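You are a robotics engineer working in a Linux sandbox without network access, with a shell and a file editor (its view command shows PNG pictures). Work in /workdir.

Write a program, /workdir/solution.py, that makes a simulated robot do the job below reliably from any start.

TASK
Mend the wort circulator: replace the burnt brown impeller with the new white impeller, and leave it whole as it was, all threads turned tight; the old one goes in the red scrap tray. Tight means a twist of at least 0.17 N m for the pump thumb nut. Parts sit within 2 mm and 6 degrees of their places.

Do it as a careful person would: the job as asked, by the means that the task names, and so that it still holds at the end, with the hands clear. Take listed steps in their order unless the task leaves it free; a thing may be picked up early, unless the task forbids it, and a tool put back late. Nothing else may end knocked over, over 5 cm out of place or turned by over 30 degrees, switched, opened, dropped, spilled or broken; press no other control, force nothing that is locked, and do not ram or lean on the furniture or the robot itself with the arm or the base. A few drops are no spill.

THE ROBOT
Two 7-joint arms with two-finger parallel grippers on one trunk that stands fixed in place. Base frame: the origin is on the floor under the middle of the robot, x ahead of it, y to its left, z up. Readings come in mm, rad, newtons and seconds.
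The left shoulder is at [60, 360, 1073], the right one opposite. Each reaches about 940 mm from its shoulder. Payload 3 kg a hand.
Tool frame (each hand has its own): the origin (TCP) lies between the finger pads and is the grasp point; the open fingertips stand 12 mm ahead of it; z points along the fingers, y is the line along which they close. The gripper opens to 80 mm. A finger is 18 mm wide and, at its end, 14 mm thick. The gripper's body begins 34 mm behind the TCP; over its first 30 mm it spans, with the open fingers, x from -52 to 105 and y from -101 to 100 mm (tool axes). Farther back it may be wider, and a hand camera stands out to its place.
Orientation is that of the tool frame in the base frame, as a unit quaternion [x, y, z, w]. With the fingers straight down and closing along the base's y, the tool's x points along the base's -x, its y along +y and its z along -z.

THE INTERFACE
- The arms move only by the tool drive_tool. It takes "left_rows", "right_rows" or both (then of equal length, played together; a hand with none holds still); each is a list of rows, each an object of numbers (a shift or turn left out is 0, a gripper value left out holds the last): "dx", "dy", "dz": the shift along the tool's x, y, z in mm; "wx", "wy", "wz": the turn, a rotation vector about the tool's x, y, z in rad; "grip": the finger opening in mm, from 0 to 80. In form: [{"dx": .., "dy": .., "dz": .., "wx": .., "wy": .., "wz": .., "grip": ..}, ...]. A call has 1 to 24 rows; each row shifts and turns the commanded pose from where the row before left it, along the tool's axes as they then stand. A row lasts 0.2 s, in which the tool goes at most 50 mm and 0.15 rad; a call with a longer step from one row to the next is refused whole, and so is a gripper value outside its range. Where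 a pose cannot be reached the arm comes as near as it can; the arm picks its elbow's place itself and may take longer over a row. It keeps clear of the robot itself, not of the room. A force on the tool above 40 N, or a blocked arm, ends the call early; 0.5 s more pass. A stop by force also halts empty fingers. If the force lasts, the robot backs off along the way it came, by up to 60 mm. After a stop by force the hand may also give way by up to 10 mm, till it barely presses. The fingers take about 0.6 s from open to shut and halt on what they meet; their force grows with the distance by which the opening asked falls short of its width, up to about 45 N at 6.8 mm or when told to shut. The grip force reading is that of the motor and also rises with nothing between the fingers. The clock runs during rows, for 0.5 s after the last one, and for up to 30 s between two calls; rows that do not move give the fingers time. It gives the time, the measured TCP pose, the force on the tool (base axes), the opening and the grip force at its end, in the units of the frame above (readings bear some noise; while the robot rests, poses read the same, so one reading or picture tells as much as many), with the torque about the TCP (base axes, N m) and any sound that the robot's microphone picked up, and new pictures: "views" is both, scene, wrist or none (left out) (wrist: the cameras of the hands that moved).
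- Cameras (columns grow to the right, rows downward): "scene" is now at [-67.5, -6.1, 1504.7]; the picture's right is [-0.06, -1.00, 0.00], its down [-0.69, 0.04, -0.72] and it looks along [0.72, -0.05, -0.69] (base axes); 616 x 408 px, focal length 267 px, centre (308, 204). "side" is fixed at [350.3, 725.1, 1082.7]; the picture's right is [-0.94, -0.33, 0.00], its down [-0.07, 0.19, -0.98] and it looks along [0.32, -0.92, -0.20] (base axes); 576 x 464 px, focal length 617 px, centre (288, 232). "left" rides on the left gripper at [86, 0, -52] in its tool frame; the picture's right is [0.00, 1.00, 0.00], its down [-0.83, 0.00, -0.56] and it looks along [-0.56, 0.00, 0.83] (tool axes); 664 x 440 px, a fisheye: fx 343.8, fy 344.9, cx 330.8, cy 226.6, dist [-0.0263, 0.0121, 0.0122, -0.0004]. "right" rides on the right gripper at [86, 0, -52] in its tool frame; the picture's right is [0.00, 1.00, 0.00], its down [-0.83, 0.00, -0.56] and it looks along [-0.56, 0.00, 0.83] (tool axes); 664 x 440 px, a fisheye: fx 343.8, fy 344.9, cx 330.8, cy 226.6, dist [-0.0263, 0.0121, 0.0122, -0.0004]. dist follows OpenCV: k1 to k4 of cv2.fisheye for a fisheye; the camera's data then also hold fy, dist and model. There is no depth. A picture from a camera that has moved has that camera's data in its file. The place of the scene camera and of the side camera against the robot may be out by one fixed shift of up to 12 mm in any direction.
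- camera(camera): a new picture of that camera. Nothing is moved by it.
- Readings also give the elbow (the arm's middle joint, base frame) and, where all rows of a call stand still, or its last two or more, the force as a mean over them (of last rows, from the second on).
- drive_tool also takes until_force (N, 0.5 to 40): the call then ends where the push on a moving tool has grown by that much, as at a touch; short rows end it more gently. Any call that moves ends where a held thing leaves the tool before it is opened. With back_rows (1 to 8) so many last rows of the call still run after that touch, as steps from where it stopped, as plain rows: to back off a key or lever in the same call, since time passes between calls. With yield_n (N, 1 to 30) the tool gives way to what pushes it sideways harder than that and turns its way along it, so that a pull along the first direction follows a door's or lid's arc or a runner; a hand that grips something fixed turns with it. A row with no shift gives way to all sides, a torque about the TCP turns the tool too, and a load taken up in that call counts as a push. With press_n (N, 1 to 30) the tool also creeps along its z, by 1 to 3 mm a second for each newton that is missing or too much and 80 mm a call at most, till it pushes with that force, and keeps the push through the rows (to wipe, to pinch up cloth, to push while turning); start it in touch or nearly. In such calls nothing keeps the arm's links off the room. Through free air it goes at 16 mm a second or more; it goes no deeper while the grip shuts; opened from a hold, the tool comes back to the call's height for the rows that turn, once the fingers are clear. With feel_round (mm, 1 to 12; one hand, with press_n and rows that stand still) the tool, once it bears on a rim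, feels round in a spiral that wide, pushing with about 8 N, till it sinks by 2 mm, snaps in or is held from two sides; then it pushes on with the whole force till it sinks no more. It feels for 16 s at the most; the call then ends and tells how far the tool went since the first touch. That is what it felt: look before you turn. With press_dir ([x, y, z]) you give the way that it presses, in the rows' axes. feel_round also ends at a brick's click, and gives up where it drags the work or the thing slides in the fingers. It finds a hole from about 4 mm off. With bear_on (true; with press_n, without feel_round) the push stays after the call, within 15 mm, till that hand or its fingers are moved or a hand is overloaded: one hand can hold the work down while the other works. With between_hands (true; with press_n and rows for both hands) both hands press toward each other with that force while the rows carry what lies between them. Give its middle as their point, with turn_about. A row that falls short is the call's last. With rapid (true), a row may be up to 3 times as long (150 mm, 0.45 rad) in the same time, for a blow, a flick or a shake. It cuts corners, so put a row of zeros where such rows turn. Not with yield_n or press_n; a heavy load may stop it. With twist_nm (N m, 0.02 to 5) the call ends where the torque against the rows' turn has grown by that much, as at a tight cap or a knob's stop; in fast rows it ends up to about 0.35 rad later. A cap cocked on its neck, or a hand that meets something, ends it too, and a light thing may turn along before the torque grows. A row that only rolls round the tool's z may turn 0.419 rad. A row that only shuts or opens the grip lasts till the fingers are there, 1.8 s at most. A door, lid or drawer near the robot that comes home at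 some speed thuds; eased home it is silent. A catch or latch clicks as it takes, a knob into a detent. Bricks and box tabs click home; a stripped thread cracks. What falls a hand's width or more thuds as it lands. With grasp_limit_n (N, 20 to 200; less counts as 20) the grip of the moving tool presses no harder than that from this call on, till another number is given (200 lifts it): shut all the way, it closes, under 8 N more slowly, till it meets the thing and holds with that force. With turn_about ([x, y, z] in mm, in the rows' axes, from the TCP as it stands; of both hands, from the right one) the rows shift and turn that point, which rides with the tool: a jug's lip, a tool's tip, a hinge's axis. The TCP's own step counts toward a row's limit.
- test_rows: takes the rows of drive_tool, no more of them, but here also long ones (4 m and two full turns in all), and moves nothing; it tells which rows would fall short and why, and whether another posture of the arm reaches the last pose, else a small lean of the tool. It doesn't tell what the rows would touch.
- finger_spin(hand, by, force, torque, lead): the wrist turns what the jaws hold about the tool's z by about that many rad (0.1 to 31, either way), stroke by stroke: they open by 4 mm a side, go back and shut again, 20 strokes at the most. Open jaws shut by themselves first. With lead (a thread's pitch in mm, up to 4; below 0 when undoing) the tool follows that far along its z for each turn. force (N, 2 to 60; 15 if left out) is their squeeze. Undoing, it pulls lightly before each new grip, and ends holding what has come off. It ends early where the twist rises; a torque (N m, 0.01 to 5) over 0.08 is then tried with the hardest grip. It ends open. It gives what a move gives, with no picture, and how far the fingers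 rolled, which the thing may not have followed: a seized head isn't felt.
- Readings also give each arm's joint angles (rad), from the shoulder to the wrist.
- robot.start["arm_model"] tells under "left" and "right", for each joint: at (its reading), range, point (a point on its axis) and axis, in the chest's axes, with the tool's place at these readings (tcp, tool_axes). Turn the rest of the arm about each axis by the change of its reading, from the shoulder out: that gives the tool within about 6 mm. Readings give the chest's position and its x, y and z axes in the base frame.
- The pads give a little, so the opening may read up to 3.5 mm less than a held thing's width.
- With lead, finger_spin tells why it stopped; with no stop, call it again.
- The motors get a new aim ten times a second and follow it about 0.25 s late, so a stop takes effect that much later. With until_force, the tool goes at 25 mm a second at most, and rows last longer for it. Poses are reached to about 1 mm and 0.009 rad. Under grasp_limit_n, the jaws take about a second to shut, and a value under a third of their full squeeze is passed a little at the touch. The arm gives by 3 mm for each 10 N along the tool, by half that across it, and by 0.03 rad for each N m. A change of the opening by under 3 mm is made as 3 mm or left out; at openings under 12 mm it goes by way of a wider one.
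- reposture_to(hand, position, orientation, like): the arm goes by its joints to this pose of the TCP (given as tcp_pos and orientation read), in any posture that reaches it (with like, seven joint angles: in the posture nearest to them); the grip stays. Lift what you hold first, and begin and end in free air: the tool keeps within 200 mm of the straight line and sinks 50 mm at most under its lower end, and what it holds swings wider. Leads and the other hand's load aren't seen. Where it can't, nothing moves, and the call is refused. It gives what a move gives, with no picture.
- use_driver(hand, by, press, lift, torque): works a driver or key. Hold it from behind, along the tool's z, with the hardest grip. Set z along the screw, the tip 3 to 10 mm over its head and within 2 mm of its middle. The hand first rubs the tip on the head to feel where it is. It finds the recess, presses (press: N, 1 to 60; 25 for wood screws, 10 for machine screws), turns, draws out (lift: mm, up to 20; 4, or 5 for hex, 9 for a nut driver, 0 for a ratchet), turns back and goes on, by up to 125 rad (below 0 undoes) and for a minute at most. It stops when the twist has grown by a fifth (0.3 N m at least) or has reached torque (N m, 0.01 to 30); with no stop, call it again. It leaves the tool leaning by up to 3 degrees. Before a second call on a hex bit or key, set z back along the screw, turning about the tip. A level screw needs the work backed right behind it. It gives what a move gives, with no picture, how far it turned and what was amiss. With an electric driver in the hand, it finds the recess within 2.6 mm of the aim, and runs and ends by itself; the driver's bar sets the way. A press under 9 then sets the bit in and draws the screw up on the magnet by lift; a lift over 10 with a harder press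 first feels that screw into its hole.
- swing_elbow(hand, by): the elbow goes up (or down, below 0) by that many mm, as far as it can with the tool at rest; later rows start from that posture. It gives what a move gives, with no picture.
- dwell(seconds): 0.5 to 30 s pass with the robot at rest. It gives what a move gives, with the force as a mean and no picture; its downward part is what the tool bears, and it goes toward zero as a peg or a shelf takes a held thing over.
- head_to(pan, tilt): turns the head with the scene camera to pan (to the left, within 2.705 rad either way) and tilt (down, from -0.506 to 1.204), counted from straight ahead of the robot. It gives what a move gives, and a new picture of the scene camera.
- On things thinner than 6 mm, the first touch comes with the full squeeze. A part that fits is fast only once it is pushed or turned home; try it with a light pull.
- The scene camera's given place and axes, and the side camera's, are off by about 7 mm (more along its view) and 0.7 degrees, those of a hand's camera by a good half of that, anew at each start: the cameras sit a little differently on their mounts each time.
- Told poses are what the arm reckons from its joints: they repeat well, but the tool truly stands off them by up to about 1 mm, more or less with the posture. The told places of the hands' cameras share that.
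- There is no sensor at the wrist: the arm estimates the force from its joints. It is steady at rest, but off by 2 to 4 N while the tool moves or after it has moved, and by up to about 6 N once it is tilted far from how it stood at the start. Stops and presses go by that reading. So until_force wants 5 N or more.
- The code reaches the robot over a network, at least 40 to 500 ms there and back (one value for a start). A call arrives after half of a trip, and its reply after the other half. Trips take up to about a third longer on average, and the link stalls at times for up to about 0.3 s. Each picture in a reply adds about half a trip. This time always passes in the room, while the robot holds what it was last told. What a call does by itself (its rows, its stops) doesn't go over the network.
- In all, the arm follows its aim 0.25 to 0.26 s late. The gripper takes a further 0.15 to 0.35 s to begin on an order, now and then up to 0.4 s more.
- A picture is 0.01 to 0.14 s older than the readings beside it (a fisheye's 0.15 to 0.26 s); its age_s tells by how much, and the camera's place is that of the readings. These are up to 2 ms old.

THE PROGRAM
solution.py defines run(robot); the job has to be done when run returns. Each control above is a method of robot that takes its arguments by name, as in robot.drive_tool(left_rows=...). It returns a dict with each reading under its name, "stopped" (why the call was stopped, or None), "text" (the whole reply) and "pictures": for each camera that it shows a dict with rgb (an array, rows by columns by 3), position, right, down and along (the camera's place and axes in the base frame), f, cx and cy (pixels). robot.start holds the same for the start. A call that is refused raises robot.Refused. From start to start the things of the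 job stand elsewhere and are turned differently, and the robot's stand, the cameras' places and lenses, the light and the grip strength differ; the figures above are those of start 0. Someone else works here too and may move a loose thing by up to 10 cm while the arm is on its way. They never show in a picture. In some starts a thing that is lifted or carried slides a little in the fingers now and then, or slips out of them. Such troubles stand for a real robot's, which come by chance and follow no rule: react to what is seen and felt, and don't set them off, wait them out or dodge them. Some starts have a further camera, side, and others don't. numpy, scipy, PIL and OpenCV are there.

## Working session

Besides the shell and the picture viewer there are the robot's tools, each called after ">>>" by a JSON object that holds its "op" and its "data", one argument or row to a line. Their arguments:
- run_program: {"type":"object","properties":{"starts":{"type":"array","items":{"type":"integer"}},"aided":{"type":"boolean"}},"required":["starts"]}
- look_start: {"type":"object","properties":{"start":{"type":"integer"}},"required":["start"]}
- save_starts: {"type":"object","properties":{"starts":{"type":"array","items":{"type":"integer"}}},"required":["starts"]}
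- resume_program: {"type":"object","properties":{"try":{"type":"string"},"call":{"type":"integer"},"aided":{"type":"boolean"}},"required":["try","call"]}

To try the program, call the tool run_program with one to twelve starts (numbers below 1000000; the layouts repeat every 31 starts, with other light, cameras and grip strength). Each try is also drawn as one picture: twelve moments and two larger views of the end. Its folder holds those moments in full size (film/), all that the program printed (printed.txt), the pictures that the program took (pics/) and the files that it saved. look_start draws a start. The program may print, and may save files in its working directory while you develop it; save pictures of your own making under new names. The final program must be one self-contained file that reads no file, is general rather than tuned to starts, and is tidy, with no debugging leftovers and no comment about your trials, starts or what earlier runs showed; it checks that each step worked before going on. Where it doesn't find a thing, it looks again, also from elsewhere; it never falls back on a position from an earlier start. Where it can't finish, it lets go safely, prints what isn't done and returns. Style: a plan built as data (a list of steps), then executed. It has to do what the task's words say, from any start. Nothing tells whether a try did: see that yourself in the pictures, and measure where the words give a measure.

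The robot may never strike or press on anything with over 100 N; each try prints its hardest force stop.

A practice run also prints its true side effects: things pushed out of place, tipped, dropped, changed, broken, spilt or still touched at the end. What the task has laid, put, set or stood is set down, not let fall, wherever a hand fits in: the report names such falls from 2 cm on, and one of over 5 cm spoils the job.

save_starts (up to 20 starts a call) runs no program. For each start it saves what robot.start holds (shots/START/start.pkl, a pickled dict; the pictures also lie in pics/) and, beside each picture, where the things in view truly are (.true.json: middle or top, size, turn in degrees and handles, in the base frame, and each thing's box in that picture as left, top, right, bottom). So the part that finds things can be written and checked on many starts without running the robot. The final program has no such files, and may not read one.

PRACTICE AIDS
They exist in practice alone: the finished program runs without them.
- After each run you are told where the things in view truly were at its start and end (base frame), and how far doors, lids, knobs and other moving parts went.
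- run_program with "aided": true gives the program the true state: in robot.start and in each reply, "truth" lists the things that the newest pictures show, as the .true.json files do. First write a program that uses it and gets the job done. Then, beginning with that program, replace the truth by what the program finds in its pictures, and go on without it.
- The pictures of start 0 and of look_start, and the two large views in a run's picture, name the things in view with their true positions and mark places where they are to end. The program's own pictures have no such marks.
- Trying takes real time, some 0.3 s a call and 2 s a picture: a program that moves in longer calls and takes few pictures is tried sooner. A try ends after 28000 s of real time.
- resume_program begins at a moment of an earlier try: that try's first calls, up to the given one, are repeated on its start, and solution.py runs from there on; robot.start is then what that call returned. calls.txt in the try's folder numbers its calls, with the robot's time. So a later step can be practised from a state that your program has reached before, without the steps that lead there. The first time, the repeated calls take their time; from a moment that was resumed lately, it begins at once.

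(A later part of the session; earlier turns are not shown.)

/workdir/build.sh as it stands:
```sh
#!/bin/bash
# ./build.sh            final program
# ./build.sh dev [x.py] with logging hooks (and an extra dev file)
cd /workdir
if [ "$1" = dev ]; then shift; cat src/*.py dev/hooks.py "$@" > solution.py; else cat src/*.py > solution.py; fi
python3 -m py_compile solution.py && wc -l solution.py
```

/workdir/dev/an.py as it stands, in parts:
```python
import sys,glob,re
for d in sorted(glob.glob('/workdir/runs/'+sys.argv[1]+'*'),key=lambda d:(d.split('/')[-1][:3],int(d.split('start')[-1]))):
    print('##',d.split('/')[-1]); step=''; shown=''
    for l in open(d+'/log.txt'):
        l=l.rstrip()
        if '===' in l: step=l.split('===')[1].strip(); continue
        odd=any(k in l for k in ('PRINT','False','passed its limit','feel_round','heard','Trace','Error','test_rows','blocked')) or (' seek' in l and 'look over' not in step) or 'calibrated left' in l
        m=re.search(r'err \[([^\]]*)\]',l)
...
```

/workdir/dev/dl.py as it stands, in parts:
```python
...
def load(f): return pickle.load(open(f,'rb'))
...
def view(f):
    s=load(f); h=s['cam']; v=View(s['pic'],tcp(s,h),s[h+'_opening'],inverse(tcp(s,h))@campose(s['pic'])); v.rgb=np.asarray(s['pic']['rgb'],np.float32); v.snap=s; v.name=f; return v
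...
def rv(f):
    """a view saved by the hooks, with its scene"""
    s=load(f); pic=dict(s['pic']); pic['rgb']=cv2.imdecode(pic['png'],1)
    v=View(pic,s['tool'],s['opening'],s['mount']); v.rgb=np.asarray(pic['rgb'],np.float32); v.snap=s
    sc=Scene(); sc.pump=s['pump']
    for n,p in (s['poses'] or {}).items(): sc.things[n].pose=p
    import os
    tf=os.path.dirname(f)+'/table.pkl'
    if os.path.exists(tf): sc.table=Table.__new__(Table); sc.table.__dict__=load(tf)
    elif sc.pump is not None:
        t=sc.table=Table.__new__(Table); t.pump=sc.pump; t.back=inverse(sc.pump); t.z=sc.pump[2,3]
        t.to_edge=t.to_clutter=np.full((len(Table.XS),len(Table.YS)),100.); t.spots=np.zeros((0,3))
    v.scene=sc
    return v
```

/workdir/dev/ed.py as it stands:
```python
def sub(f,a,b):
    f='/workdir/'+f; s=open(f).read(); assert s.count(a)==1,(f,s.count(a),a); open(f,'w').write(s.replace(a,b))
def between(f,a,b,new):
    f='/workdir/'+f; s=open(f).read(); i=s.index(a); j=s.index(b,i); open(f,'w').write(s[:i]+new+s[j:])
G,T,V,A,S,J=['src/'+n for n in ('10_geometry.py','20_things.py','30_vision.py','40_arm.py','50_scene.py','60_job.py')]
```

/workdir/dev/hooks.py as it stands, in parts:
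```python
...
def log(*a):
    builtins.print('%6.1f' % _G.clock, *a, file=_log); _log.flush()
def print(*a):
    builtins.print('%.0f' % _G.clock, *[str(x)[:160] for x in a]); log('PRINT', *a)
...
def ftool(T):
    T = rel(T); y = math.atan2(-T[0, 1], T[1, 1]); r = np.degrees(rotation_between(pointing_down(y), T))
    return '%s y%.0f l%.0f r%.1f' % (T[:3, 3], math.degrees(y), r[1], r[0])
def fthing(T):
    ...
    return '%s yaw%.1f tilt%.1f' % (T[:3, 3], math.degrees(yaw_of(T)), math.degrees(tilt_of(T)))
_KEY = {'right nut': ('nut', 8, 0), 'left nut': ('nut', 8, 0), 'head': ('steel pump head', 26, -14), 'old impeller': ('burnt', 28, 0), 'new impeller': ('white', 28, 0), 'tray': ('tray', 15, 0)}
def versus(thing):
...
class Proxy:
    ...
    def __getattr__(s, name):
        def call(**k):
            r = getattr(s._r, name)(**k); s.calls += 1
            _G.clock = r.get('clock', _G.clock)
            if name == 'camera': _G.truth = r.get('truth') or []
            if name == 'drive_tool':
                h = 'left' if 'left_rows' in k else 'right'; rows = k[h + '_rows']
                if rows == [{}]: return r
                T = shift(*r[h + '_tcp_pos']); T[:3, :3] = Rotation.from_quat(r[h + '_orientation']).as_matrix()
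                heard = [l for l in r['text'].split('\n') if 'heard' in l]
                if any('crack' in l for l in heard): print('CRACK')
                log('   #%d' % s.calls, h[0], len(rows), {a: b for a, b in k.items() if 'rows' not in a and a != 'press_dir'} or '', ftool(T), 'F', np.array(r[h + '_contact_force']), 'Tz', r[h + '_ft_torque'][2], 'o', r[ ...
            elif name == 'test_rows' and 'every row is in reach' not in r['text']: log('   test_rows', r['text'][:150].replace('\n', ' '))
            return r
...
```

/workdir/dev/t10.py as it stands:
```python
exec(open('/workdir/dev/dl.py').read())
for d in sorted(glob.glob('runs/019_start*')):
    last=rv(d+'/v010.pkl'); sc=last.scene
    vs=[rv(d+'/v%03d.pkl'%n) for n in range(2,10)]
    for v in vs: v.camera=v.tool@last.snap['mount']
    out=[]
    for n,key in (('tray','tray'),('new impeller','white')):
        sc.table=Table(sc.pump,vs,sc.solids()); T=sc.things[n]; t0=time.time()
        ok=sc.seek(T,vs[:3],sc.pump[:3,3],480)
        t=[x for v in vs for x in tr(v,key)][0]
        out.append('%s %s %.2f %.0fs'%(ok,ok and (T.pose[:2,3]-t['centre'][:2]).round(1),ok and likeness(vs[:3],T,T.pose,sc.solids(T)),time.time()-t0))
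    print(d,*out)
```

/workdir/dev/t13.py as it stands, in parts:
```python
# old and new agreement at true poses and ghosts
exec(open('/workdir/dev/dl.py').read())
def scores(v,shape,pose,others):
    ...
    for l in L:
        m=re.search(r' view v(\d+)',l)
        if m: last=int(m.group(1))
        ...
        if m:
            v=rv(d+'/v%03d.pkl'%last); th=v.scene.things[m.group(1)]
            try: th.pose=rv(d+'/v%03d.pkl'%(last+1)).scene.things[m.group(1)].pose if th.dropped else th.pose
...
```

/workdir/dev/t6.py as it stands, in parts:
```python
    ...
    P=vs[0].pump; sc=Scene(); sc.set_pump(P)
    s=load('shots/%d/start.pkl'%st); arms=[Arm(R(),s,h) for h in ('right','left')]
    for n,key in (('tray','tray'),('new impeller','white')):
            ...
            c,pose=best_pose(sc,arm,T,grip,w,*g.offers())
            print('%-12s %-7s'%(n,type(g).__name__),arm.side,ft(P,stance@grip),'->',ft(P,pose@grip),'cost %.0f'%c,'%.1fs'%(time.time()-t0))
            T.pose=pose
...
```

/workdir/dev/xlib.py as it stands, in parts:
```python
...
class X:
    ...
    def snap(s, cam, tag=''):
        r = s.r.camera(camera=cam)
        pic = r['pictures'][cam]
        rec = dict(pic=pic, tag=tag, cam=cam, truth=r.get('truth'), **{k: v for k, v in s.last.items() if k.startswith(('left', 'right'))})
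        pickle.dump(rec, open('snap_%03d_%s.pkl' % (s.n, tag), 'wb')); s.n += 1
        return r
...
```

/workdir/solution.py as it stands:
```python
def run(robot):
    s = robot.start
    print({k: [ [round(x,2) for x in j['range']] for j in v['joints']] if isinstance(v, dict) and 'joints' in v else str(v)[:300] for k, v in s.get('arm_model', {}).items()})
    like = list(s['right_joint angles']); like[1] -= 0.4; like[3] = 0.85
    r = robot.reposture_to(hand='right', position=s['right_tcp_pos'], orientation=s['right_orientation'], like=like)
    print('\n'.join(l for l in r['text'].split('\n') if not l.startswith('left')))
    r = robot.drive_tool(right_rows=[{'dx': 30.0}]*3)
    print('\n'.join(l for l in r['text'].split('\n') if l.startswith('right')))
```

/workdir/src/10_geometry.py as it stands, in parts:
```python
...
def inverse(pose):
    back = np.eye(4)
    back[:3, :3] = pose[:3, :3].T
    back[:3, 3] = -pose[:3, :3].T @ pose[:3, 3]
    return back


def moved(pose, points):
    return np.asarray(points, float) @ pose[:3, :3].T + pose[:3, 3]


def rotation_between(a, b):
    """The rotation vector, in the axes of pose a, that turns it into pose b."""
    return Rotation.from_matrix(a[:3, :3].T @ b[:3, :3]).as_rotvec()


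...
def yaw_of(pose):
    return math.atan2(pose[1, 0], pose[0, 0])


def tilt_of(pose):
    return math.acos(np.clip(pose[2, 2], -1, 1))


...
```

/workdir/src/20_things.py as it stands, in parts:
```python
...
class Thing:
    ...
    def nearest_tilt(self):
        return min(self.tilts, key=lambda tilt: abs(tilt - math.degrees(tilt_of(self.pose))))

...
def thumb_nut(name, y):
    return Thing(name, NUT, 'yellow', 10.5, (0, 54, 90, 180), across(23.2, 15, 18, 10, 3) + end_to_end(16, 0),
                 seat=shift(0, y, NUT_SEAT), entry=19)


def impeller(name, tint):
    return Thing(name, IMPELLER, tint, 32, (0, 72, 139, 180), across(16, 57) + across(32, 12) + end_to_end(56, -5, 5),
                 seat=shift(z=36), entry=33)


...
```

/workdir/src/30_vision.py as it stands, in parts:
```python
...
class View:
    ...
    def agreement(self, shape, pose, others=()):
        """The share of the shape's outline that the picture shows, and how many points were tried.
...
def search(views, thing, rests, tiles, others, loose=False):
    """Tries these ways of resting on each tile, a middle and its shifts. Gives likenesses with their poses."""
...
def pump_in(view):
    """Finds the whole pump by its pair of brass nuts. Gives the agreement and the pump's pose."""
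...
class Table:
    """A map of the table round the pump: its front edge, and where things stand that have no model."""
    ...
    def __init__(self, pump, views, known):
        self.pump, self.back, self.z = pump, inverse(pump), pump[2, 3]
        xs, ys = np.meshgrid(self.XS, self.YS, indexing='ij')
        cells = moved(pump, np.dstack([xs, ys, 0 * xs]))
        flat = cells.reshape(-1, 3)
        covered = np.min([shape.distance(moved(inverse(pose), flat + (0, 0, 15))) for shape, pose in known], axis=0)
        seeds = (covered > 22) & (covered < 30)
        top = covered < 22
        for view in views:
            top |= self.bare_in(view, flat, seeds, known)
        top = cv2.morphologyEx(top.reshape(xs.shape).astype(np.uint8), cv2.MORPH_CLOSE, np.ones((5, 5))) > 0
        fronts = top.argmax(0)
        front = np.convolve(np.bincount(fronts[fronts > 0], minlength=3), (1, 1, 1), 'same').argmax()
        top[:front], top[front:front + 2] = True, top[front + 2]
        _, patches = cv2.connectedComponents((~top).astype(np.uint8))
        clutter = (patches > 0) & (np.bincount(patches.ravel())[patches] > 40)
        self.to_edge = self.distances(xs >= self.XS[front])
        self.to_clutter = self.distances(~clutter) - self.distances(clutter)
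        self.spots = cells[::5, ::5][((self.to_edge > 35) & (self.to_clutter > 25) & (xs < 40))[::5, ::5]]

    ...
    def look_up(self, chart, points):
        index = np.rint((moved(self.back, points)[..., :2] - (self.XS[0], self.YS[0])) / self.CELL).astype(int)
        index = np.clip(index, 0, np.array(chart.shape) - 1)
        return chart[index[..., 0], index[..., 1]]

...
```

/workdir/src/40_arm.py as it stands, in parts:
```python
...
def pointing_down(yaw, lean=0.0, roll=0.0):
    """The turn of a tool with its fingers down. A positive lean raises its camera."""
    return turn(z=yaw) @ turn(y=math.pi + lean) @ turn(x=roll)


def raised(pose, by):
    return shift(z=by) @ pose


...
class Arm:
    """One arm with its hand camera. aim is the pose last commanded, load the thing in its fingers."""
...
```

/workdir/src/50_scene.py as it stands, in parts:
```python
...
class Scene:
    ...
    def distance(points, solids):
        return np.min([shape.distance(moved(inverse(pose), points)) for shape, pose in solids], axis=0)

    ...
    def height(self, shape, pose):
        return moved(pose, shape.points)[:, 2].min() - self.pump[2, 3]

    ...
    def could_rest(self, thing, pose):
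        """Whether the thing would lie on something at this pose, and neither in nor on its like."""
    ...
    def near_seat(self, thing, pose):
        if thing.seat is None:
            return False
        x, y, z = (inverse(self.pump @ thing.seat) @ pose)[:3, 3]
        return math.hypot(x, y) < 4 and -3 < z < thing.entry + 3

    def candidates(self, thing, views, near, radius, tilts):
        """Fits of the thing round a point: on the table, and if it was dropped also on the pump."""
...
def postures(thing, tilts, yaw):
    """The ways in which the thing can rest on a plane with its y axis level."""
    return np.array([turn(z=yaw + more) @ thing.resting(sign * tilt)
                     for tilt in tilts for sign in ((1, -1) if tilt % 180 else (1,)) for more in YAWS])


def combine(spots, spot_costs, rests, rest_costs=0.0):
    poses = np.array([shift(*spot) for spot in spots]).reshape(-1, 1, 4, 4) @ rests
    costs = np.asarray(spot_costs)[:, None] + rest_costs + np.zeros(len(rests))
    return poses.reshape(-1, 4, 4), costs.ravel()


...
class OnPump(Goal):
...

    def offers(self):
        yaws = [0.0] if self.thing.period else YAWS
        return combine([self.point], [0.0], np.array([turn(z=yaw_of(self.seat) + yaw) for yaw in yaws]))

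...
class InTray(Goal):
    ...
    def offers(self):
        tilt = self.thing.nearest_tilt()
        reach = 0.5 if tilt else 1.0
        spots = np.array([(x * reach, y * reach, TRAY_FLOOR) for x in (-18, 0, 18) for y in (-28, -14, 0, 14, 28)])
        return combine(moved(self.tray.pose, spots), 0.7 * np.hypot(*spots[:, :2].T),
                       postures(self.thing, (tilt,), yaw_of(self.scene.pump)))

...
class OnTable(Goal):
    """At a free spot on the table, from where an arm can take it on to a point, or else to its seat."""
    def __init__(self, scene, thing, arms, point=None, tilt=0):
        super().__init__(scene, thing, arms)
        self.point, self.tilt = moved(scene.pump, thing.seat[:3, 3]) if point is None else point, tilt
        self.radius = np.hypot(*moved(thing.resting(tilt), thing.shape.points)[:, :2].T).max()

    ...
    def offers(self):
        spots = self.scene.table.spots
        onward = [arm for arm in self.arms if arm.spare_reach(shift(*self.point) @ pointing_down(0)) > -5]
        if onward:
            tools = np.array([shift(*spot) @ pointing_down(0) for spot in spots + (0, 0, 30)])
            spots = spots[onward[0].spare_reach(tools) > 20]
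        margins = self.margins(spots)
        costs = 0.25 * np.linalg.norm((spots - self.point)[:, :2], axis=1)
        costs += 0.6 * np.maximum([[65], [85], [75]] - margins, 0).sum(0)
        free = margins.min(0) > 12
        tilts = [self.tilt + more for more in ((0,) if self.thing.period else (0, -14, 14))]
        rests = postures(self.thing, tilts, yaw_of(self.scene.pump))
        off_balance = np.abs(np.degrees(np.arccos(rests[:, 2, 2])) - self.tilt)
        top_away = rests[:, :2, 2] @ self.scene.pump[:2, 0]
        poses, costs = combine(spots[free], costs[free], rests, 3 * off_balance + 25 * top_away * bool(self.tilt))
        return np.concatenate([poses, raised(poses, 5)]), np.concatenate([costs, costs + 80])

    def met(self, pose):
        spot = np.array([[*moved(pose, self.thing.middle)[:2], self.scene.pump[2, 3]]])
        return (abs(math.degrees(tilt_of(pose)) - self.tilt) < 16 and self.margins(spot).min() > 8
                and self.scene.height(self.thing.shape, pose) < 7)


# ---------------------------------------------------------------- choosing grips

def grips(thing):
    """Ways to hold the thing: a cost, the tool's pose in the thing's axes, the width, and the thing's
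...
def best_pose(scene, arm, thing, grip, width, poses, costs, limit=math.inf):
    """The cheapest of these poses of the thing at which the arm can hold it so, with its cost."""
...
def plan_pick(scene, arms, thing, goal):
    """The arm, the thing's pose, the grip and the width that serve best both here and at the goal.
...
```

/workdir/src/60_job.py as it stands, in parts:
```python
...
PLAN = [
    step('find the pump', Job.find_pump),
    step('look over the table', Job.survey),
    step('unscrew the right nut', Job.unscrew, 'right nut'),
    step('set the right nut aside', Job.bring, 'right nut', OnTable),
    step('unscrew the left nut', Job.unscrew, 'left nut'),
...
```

```bash
cd /workdir; cat > /tmp/p.py <<'EOF'
exec(open('/workdir/dev/ed.py').read())
sub(V,'''        cells = moved(pump, np.dstack([xs, ys, 0 * xs]))
        flat = cells.reshape(-1, 3)
''','''        self.cells = moved(pump, np.dstack([xs, ys, 0 * xs]))
        flat = self.cells.reshape(-1, 3)
''')
sub(V,"self.spots = cells[::5, ::5][((self.to_edge > 35) & (self.to_clutter > 25) & (xs < 40))[::5, ::5]]",
      "self.spots = self.cells[::4, ::4][((self.to_edge > 35) & (self.to_clutter > 25) & (xs < 40))[::4, ::4]]")
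between(S,"        self.radius = np.hypot(","    def offers(self):\n        spots = self.scene.table.spots",'''
    def charts(self):
        """Maps of how far it is to other things, to the table's edge and to clutter."""
        table, solids = self.scene.table, self.scene.solids(self.thing)
        room = np.min([self.scene.distance(table.cells.reshape(-1, 3) + (0, 0, z), solids) for z in (3, 33, 60)], 0)
        return np.dstack([room.reshape(table.to_edge.shape), table.to_edge, table.to_clutter])

    def margins(self, charts, spots, rest):
        """The least of each map under the thing, if it rested so at each of these spots."""
        footprint = 4 * np.unique(np.rint(moved(rest, self.thing.shape.points) * (1, 1, 0) / 4), axis=0)
        return self.scene.table.look_up(charts, spots[:, None] + footprint).min(1)

''')
between(S,"        margins = self.margins(spots)\n","\n\n# ---------------------------------------------------------------- choosing grips",'''        tilts = [self.tilt + more for more in ((0,) if self.thing.period else (0, -14, 14))]
        rests, charts = postures(self.thing, tilts, yaw_of(self.scene.pump)), self.charts()
        off_balance = np.abs(np.degrees(np.arccos(rests[:, 2, 2])) - self.tilt)
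        top_away = rests[:, :2, 2] @ self.scene.pump[:2, 0]
        poses, costs = combine(spots, 0.25 * np.linalg.norm((spots - self.point)[:, :2], axis=1),
                               rests, 3 * off_balance + 25 * top_away * bool(self.tilt))
        margins = np.stack([self.margins(charts, spots, rest) for rest in rests], axis=1).reshape(-1, 3)
        costs += 0.6 * np.maximum((65, 85, 75) - margins, 0).sum(1)
        poses, costs = poses[margins.min(1) > 12], costs[margins.min(1) > 12]
        return np.concatenate([poses, raised(poses, 5)]), np.concatenate([costs, costs + 80])

    def met(self, pose):
        return (abs(math.degrees(tilt_of(pose)) - self.tilt) < 16 and self.scene.height(self.thing.shape, pose) < 7
                and self.margins(self.charts(), np.zeros((1, 3)), pose).min() > 6)
''')
sub(V,"index = np.clip(index, 0, np.array(chart.shape) - 1)","index = np.clip(index, 0, np.array(chart.shape[:2]) - 1)")
sub('dev/dl.py',"    v.scene=sc\n","""    if sc.table is not None and not hasattr(sc.table,'cells'):
        xs,ys=np.meshgrid(Table.XS,Table.YS,indexing='ij'); t=sc.table; t.cells=moved(t.pump,np.dstack([xs,ys,0*xs]))
        t.spots=t.cells[::4,::4][((t.to_edge>35)&(t.to_clutter>25)&(xs<40))[::4,::4]]
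    v.scene=sc
""")
sub('dev/hooks.py',"""                heard = [l for l in r['text'].split('\\n') if 'heard' in l]""","""                heard = [l[:110] for l in r['text'].split('\\n') if 'heard' in l or 'out of reach' in l]""")
sub('dev/hooks.py',"""            elif name == 'test_rows'""","""            elif name == 'reposture_to': log('   REPOSTURE heard', r['stopped'], r[k['hand'] + '_joint angles'])
            elif name == 'test_rows'""")
sub('dev/an.py',"'blocked')","'blocked','out of reach')")
EOF
python3 /tmp/p.py
cat > dev/t14.py <<'EOF'
# offline planner on the state after the survey of saved runs:  t14.py GLOB
exec(open('/workdir/dev/dl.py').read())
class R:
    def test_rows(s,**k): return {'text':'every row is in reach'}
def ft(P,T):
    T=inverse(P)@T; y = math.atan2(-T[0, 1], T[1, 1]); r = np.degrees(rotation_between(pointing_down(y), T))
    return '%s y%.0f l%.0f' % (T[:3, 3].round(), math.degrees(y), r[1])
for d in sorted(glob.glob('/workdir/runs/'+sys.argv[1])):
    st=int(d.split('start')[-1])
    L=open(d+'/log.txt').read(); n=int(re.search(r'view v(\d+)',L[L.index('unscrew the right'):]).group(1))
    sc=rv(d+'/v%03d.pkl'%n).scene; P=sc.pump
    s=load('shots/%d/start.pkl'%(st if st<40 else st%31)); arms=[Arm(R(),s,h) for h in ('right','left')]
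    print('--',st)
    for n,kind in (('right nut',OnTable),('left nut',OnTable),('head',OnTable),('old impeller',InTray),('new impeller',OnPump),('head',OnPump),('right nut',OnPump),('left nut',OnPump)):
        T=sc.things[n]; goal=kind(sc,T,arms)
        for k in range(4):
            t0=time.time()
            stages=[goal]+[OnTable(sc,T,arms,goal.point,t) for t in T.tilts if t<=T.nearest_tilt()]
            for g in stages:
                p=plan_pick(sc,[(arms[0],0),(arms[1],90)],T,g)
                if p: break
            if not p: print(n,'NO PLAN'); break
            arm,stance,grip,w=p
            c,pose=best_pose(sc,arm,T,grip,w,*g.offers())
            if isinstance(g,OnTable) or arm.side=='left' or '-v' in sys.argv:
                print('%-12s %-7s'%(n,type(g).__name__),arm.side,ft(P,stance@grip),'->',ft(P,pose@grip),'cost %.0f'%c,'%.1fs'%(time.time()-t0), g.margins(g.charts(),np.zeros((1,3)),pose).round() if isinstance(g,OnTable) else '')
            T.pose=pose
            if g is goal: break
EOF
python3 dev/t14.py '023_start*'
```

```text
-- 1
right nut    OnTable right [  0. -52.  87.] y90 l0 -> [ -72. -244.   15.] y15 l0 cost 53 3.3s [[ 66.  92. 142.]]
left nut     OnTable right [ 0. 52. 87.] y90 l0 -> [-88. 124.  15.] y0 l-0 cost 48 3.5s [[ 49.  76. 184.]]
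head         OnTable right [  0.   0. 108.] y15 l0 -> [-88. -84.  42.] y15 l0 cost 98 1.2s [[ 11.  24. 140.]]
-- 10
right nut    OnTable right [  0. -52.  87.] y90 l0 -> [ -72. -100.   15.] y30 l-0 cost 46 3.4s [[ 30. 100. 112.]]
left nut     OnTable right [ 0. 52. 87.] y90 l0 -> [-72. 156.  15.] y-0 l0 cost 36 1.6s [[ 71.  96. 190.]]
head         OnTable right [  0.   0. 108.] y30 l0 -> [-104.   28.   42.] y-0 l0 cost 100 1.2s [[ 18.  20. 142.]]
-- 11
right nut    OnTable right [  0. -52.  87.] y90 l0 -> [  -8. -228.   15.] y-0 l0 cost 45 1.8s [[ 69. 160.  80.]]
left nut     OnTable right [ 0. 52. 90.] y90 l0 -> [ 24. 124.  18.] y30 l-0 cost 63 8.2s [[ 33. 192. 111.]]
head         OnTable right [  0.   0. 108.] y-0 l0 -> [-104.  -20.   42.] y30 l-0 cost 99 1.2s [[ 16.  16. 143.]]
-- 12
right nut    OnTable right [  0. -52.  87.] y90 l0 -> [ -40. -164.   15.] y15 l0 cost 30 1.4s [[ 75. 124. 143.]]
left nut     OnTable right [ 0. 52. 87.] y90 l0 -> [-88. 140.  15.] y15 l0 cost 46 1.9s [[ 54.  80. 183.]]
head         OnTable right [  0.   0. 108.] y0 l0 -> [  24. -132.   42.] y-30 l0 cost 86 1.1s [[ 13. 140.  52.]]
-- 13
right nut    OnTable right [  0. -52.  87.] y90 l0 -> [ -72. -148.   15.] y15 l0 cost 33 1.8s [[ 64.  92. 172.]]
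left nut     OnTable right [ 0. 52. 87.] y90 l0 -> [-88. 140.  15.] y15 l0 cost 42 1.8s [[ 61.  76. 201.]]
head         OnTable right [  0.   0. 108.] y15 l0 -> [  -8. -132.   42.] y60 l0 cost 79 1.1s [[ 17. 112.  64.]]
old impeller InTray  left [ 0.  0. 93.] y-30 l0 -> [ 69. 157.  61.] y-15 l0 cost 10 1.2s 
-- 15
right nut    OnTable right [  0. -52.  87.] y90 l0 -> [   8. -244.   15.] y-0 l-0 cost 48 3.3s [[ 66. 176.  76.]]
left nut     OnTable right [ 0. 52. 87.] y90 l0 -> [-88. 140.  15.] y15 l0 cost 47 2.6s [[ 56.  80. 192.]]
head         OnTable right [  0.   0. 108.] y-15 l0 -> [ -72. -100.   42.] y30 l0 cost 81 1.2s [[ 12.  52. 102.]]
-- 2
right nut    OnTable right [ -0. -52.  87.] y90 l0 -> [  24. -228.   15.] y-15 l0 cost 48 1.9s [[ 65. 188.  76.]]
left nut     OnTable right [-0. 52. 87.] y90 l0 -> [-88.  76.  15.] y-45 l-0 cost 71 6.4s [[ 30.  76. 161.]]
head         OnTable right [  0.   0. 108.] y30 l-0 -> [ -40. -212.   42.] y-15 l0 cost 90 1.4s [[ 15.  80. 105.]]
-- 4
right nut    OnTable right [  0. -52.  87.] y90 l-0 -> [ -40. -164.   15.] y15 l0 cost 30 1.6s [[ 75. 128. 132.]]
left nut     OnTable right [ 0. 52. 87.] y90 l-0 -> [-88. 156.  15.] y45 l0 cost 40 1.5s [[ 64.  80. 200.]]
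head         OnTable right [  0.   0. 108.] y30 l0 -> [ -24. -228.   42.] y-0 l0 cost 87 1.1s [[21. 96. 84.]]
-- 6
right nut    OnTable right [ -0. -52.  87.] y90 l0 -> [ -88. -244.   15.] y15 l0 cost 55 3.0s [[ 65.  84. 176.]]
left nut     OnTable right [-0. 52. 87.] y90 l0 -> [-88. 156.  15.] y30 l0 cost 37 1.7s [[ 79.  84. 201.]]
head         OnTable right [  0.   0. 108.] y30 l0 -> [  -8. -228.   42.] y-0 l0 cost 91 1.1s [[ 16. 116.  68.]]
-- 7
right nut    OnTable right [  0. -52.  87.] y90 l0 -> [ -40. -164.   15.] y15 l0 cost 30 1.7s [[ 75. 128. 164.]]
left nut     OnTable right [ 0. 52. 87.] y90 l0 -> [-72. 124.  15.] y90 l0 cost 56 4.4s [[ 41.  96. 234.]]
head         OnTable right [  0.   0. 108.] y30 l0 -> [  24. -260.   42.] y15 l0 cost 70 1.0s [[ 59. 140.  77.]]
-- 8
right nut    OnTable right [  0. -52.  87.] y90 l0 -> [ -40. -164.   15.] y15 l0 cost 30 1.6s [[ 75. 128. 138.]]
left nut     OnTable right [ 0. 52. 87.] y90 l0 -> [-88. 124.  15.] y-0 l0 cost 49 2.1s [[ 49.  76. 194.]]
head         OnTable right [  0.   0. 108.] y30 l0 -> [  -8. -228.   42.] y-0 l0 cost 86 1.2s [[ 20. 112.  73.]]
old impeller InTray  left [ 0.  0. 93.] y-30 l0 -> [ -2. 247.  61.] y-15 l-0 cost 1 1.7s 
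-- 9
right nut    OnTable right [  0. -52.  87.] y90 l0 -> [ -40. -164.   15.] y30 l0 cost 32 3.6s [[ 75. 132.  96.]]
left nut     OnTable right [ 0. 52. 87.] y90 l0 -> [-88. 156.  15.] y45 l0 cost 46 1.8s [[ 49.  84. 184.]]
head         OnTable right [  0.   0. 108.] y30 l0 -> [ -40. -308.   42.] y15 l0 cost 89 1.1s [[65. 80. 64.]]
```

```bash
cd /workdir; time python3 dev/t10.py
```

```text
runs/019_start1 True [2.9 1.5] 0.72 15s True [-0.3  0.1] 0.67 3s
runs/019_start10 True [-0.   0.8] 0.76 15s True [-0.1 -0.4] 0.73 3s
runs/019_start11 True [-2.   1.4] 0.68 14s True [-1.2  0.1] 0.73 3s
runs/019_start12 True [0.1 1.7] 0.69 14s True [-0.7  0.3] 0.64 3s
runs/019_start2 True [-0.5  0.9] 0.68 15s True [-0.6 -0.5] 0.73 3s
runs/019_start3 True [0.3 0.7] 0.77 16s True [-0.4 -0.2] 0.75 3s
runs/019_start4 True [-0.2 -0.8] 0.72 17s True [-0.2 -2.1] 0.67 3s
runs/019_start5 True [0.8 0.1] 0.63 15s True [-0.3 -0.3] 0.58 3s
runs/019_start6 True [1.1 2. ] 0.72 16s True [0.4 0.8] 0.71 3s
runs/019_start7 True [0.7 1. ] 0.78 15s True [-0.3  0.3] 0.71 3s
runs/019_start8 True [-1.4  2.1] 0.74 14s True [0.2 1.4] 0.66 3s
runs/019_start9 True [0.9 0.8] 0.83 14s True [-1.   0.3] 0.77 3s
real	3m56.730s
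user	3m39.510s
sys	0m0.756s
```

```bash
cd /workdir; cat > /tmp/p.py <<'EOF'
exec(open('/workdir/dev/ed.py').read())
sub(S,"costs += 0.6 * np.maximum((65, 85, 75) - margins, 0).sum(1)","costs += (0.6 * np.maximum((65, 85, 75) - margins, 0) + 2 * np.maximum(32 - margins, 0)).sum(1)")
EOF
python3 /tmp/p.py; python3 dev/t14.py '023_start*' | grep -v "nut " ; python3 dev/t6.py 8 9 13 | grep -A4 seek
```

```text
-- 1
head         OnTable right [  0.   0. 108.] y15 l0 -> [ -24. -324.   42.] y-0 l-0 cost 107 1.1s [[37. 88. 62.]]
-- 10
head         OnTable right [  0.   0. 108.] y15 l0 -> [  -8. -340.   42.] y-15 l-0 cost 113 1.2s [[ 63. 112.  32.]]
-- 11
head         OnTable right [  0.   0. 108.] y-15 l0 -> [ -56. -324.   42.] y15 l0 cost 103 1.2s [[56. 64. 76.]]
-- 12
head         OnTable right [  0.   0. 108.] y15 l-0 -> [  24. -212.   42.] y15 l-0 cost 97 1.1s [[ 28. 136.  52.]]
-- 13
head         OnTable right [  0.   0. 108.] y15 l0 -> [   8. -148.   42.] y-30 l0 cost 94 1.1s [[ 30. 128.  45.]]
old impeller InTray  left [ 0.  0. 93.] y-30 l0 -> [ 69. 157.  61.] y-15 l0 cost 10 1.5s 
-- 15
head         OnTable right [  0.   0. 108.] y45 l0 -> [ -40. -340.   42.] y-30 l-0 cost 102 1.5s [[52. 72. 75.]]
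-- 2
head         OnTable right [  0.   0. 108.] y-15 l0 -> [ -24. -324.   42.] y15 l0 cost 88 1.3s [[58. 92. 76.]]
-- 4
head         OnTable right [  0.   0. 108.] y30 l0 -> [ -40. -244.   42.] y-15 l0 cost 105 1.3s [[22. 84. 88.]]
-- 6
head         OnTable right [  0.   0. 108.] y-0 l-0 -> [  -8. -324.   42.] y0 l-0 cost 89 1.1s [[ 54. 112.  72.]]
-- 7
head         OnTable right [  0.   0. 108.] y30 l0 -> [  24. -260.   42.] y15 l0 cost 70 1.2s [[ 59. 140.  77.]]
-- 8
head         OnTable right [  0.   0. 108.] y30 l0 -> [ -40. -244.   42.] y-15 l-0 cost 91 1.1s [[30. 84. 94.]]
old impeller InTray  left [ 0.  0. 93.] y-30 l0 -> [ -2. 247.  61.] y-15 l-0 cost 1 1.2s 
-- 9
head         OnTable right [  0.   0. 108.] y30 l0 -> [ -40. -308.   42.] y15 l0 cost 89 1.1s [[65. 80. 64.]]
seek True [ 669.56 -134.37  769.21] 72.03820890600906 [670.0, -136.0, 768.0] 0.5507430162093582 5.5s
-- 8
right nut    OnTable right [  0. -52.  87.] y90 l-0 -> [  24. -180.   15.] y15 l-0 cost 33 1.6s
left nut     OnTable right [ 0. 52. 87.] y90 l-0 -> [-88. 124.  15.] y-0 l0 cost 46 2.0s
head         OnTable right [  0.   0. 108.] y30 l0 -> [  -8. -324.   42.] y-0 l0 cost 81 1.1s
--
seek True [539.23 -90.56 768.49] 72.84130169309303 [540.0, -90.0, 768.0] 0.6484356539061725 4.6s
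-- 9
right nut    OnTable right [  0. -52.  87.] y90 l-0 -> [ -40. -164.   15.] y15 l0 cost 30 2.5s
left nut     OnTable right [ 0. 52. 87.] y90 l-0 -> [-88. 156.  15.] y45 l0 cost 49 1.6s
head         OnTable right [  0.   0. 108.] y30 l0 -> [ -40. -308.   42.] y15 l-0 cost 91 1.1s
--
seek True [ 807.48 -315.05  768.2 ] 70.38950386690291 [809.0, -315.0, 768.0] 0.597197746093893 3.8s
-- 13
right nut    OnTable right [  0. -52.  87.] y90 l0 -> [ -40. -164.   15.] y15 l0 cost 30 1.6s
left nut     OnTable right [ 0. 52. 87.] y90 l0 -> [-88. 140.  15.] y15 l0 cost 38 1.7s
head         OnTable right [  0.   0. 108.] y30 l0 -> [  -8. -244.   42.] y-0 l-0 cost 84 1.1s
```

```bash
cd /workdir; nproc; cat > dev/t15.py <<'EOF'
# pump_in on the first views; ghosts in the overviews
exec(open('/workdir/dev/dl.py').read())
cv2.setNumThreads(1)
from multiprocessing import Pool
def first(st):
    s=load('shots/%d/start.pkl'%st); out=[]
    for h in ('right','left'):
        a=Arm(None,s,h); out.append(pump_in(a.view(s['pictures'][h]))[0])
    return st,np.round(out,2)
def ghosts(d):
    last=rv(d+'/v010.pkl'); sc=last.scene
    vs=[rv(d+'/v%03d.pkl'%n) for n in range(2,10)]
    for v in vs: v.camera=v.tool@last.snap['mount']
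    pump=np.median([v.agreement(WHOLE_PUMP,sc.pump)[0] for v in vs[2:]]); p0=pump_in(rv(d+'/v004.pkl'))[0]
    sc.table=Table(sc.pump,vs,sc.solids())
    out=[]
    for T in (impeller('x','plain'),thumb_nut('y',0),impeller('z','brown')):
        T.dropped=True
        f=[(round(s,2),round(math.degrees(tilt_of(p))),moved(inverse(sc.pump),p[:3,3]).round()) for s,p in sc.candidates(T,vs[:2],sc.pump[:3,3],480,T.tilts) if sc.could_rest(T,p) and not sc.near_seat(T,p)]
        out.append(max(f,key=lambda x:x[0]) if f else None)
    return d[-12:],'%.2f %.2f'%(pump,p0),out
with Pool(4) as p:
    print([ (s,tuple(o)) for s,o in p.map(first,range(31))])
    for r in p.imap(ghosts,sorted(glob.glob('runs/023_start*'))[:8]): print(*r,flush=True)
EOF
time timeout 560 python3 dev/t15.py
```

```text
2
[(0, (np.float64(0.71), np.float64(0.7))), (1, (np.float64(0.65), np.float64(0.74))), (2, (np.float64(0.74), np.float64(0.76))), (3, (np.float64(0.63), np.float64(0.71))), (4, (np.float64(0.64), np.float64(0.64))), (5, (np.float64(0.68), np.float64(0.7))), (6, (np.float64(0.72), np.float64(0.74))), (7, (np.float64(0.68), np.float64(0.74))), (8, (np.float64(0.63), np.float64(0.62))), (9, (np.float64(0.71), np.float64(0.62))), (10, (np.float64(0.6), np.float64(0.77))), (11, (np.float64(0.68), np.float64(0.72))), (12, (np.float64(0.67), np.float64(0.7))), (13, (np.float64(0.63), np.float64(0.7))), (14, (np.float64(0.68), np.float64(0.68))), (15, (np.float64(0.69), np.float64(0.67))), (16, (np.float64(0.71), np.float64(0.71))), (17, (np.float64(0.68), np.float64(0.64))), (18, (np.float64(0.67), np.float64(0.71))), (19, (np.float64(0.63), np.float64(0.65))), (20, (np.float64(0.67), np.float64(0.7))), (21, (np.float64(0.7), np.float64(0.71))), (22, (np.float64(0.69), np.float64(0.65))), (23, (np.float64(0.72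), np.float64(0.67))), (24, (np.float64(0.54), np.float64(0.72))), (25, (np.float64(0.69), np.float64(0.59))), (26, (np.float64(0.64), np.float64(0.63))), (27, (np.float64(0.72), np.float64(0.66))), (28, (np.float64(0.67), np.float64(0.74))), (29, (np.float64(0.7), np.float64(0.69))), (30, (np.float64(0.6), np.float64(0.63)))]
s/023_start1 0.72 0.76 [(0.36, 69, array([327., 237.,  14.])), (0.34, 43, array([ -6., -49.,  91.])), (0.52, 72, array([290., 316.,  16.]))]
/023_start10 0.71 0.75 [(0.35, 76, array([277., 228.,  17.])), (0.36, 178, array([-2., 52., 95.])), (0.49, 72, array([289., 315.,  16.]))]
/023_start11 0.74 0.77 [(0.38, 69, array([325., 242.,  14.])), (0.3, 43, array([-5., 51., 90.])), (0.51, 72, array([285., 321.,  16.]))]
/023_start12 0.73 0.75 [(0.36, 68, array([327., 236.,  13.])), (0.37, 46, array([ -7., -51.,  90.])), (0.5, 72, array([287., 318.,  17.]))]
/023_start13 0.72 0.76 [(0.37, 68, array([313., 255.,  14.])), (0.3, 45, array([ -7., -51.,  90.])), (0.44, 137, array([262., 278.,  47.]))]
/023_start15 0.73 0.79 [(0.32, 180, array([267., 214.,  56.])), (0.35, 173, array([-4., 51., 95.])), (0.0, 0, array([278., 313.,   0.]))]
s/023_start2 0.77 0.79 [(0.37, 70, array([320., 254.,  13.])), (0.34, 43, array([-6., 54., 90.])), (0.34, 72, array([213., 210.,  14.]))]
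s/023_start4 0.72 0.74 [(0.37, 68, array([318., 254.,  12.])), (0.32, 43, array([-6., 53., 91.])), (0.38, 72, array([291., 319.,  14.]))]
real	8m44.796s
user	16m17.766s
sys	0m1.669s
```

```bash
cd /workdir; ./build.sh dev; cp solution.py dev/sol_026.py
```

```text
1648 solution.py
```

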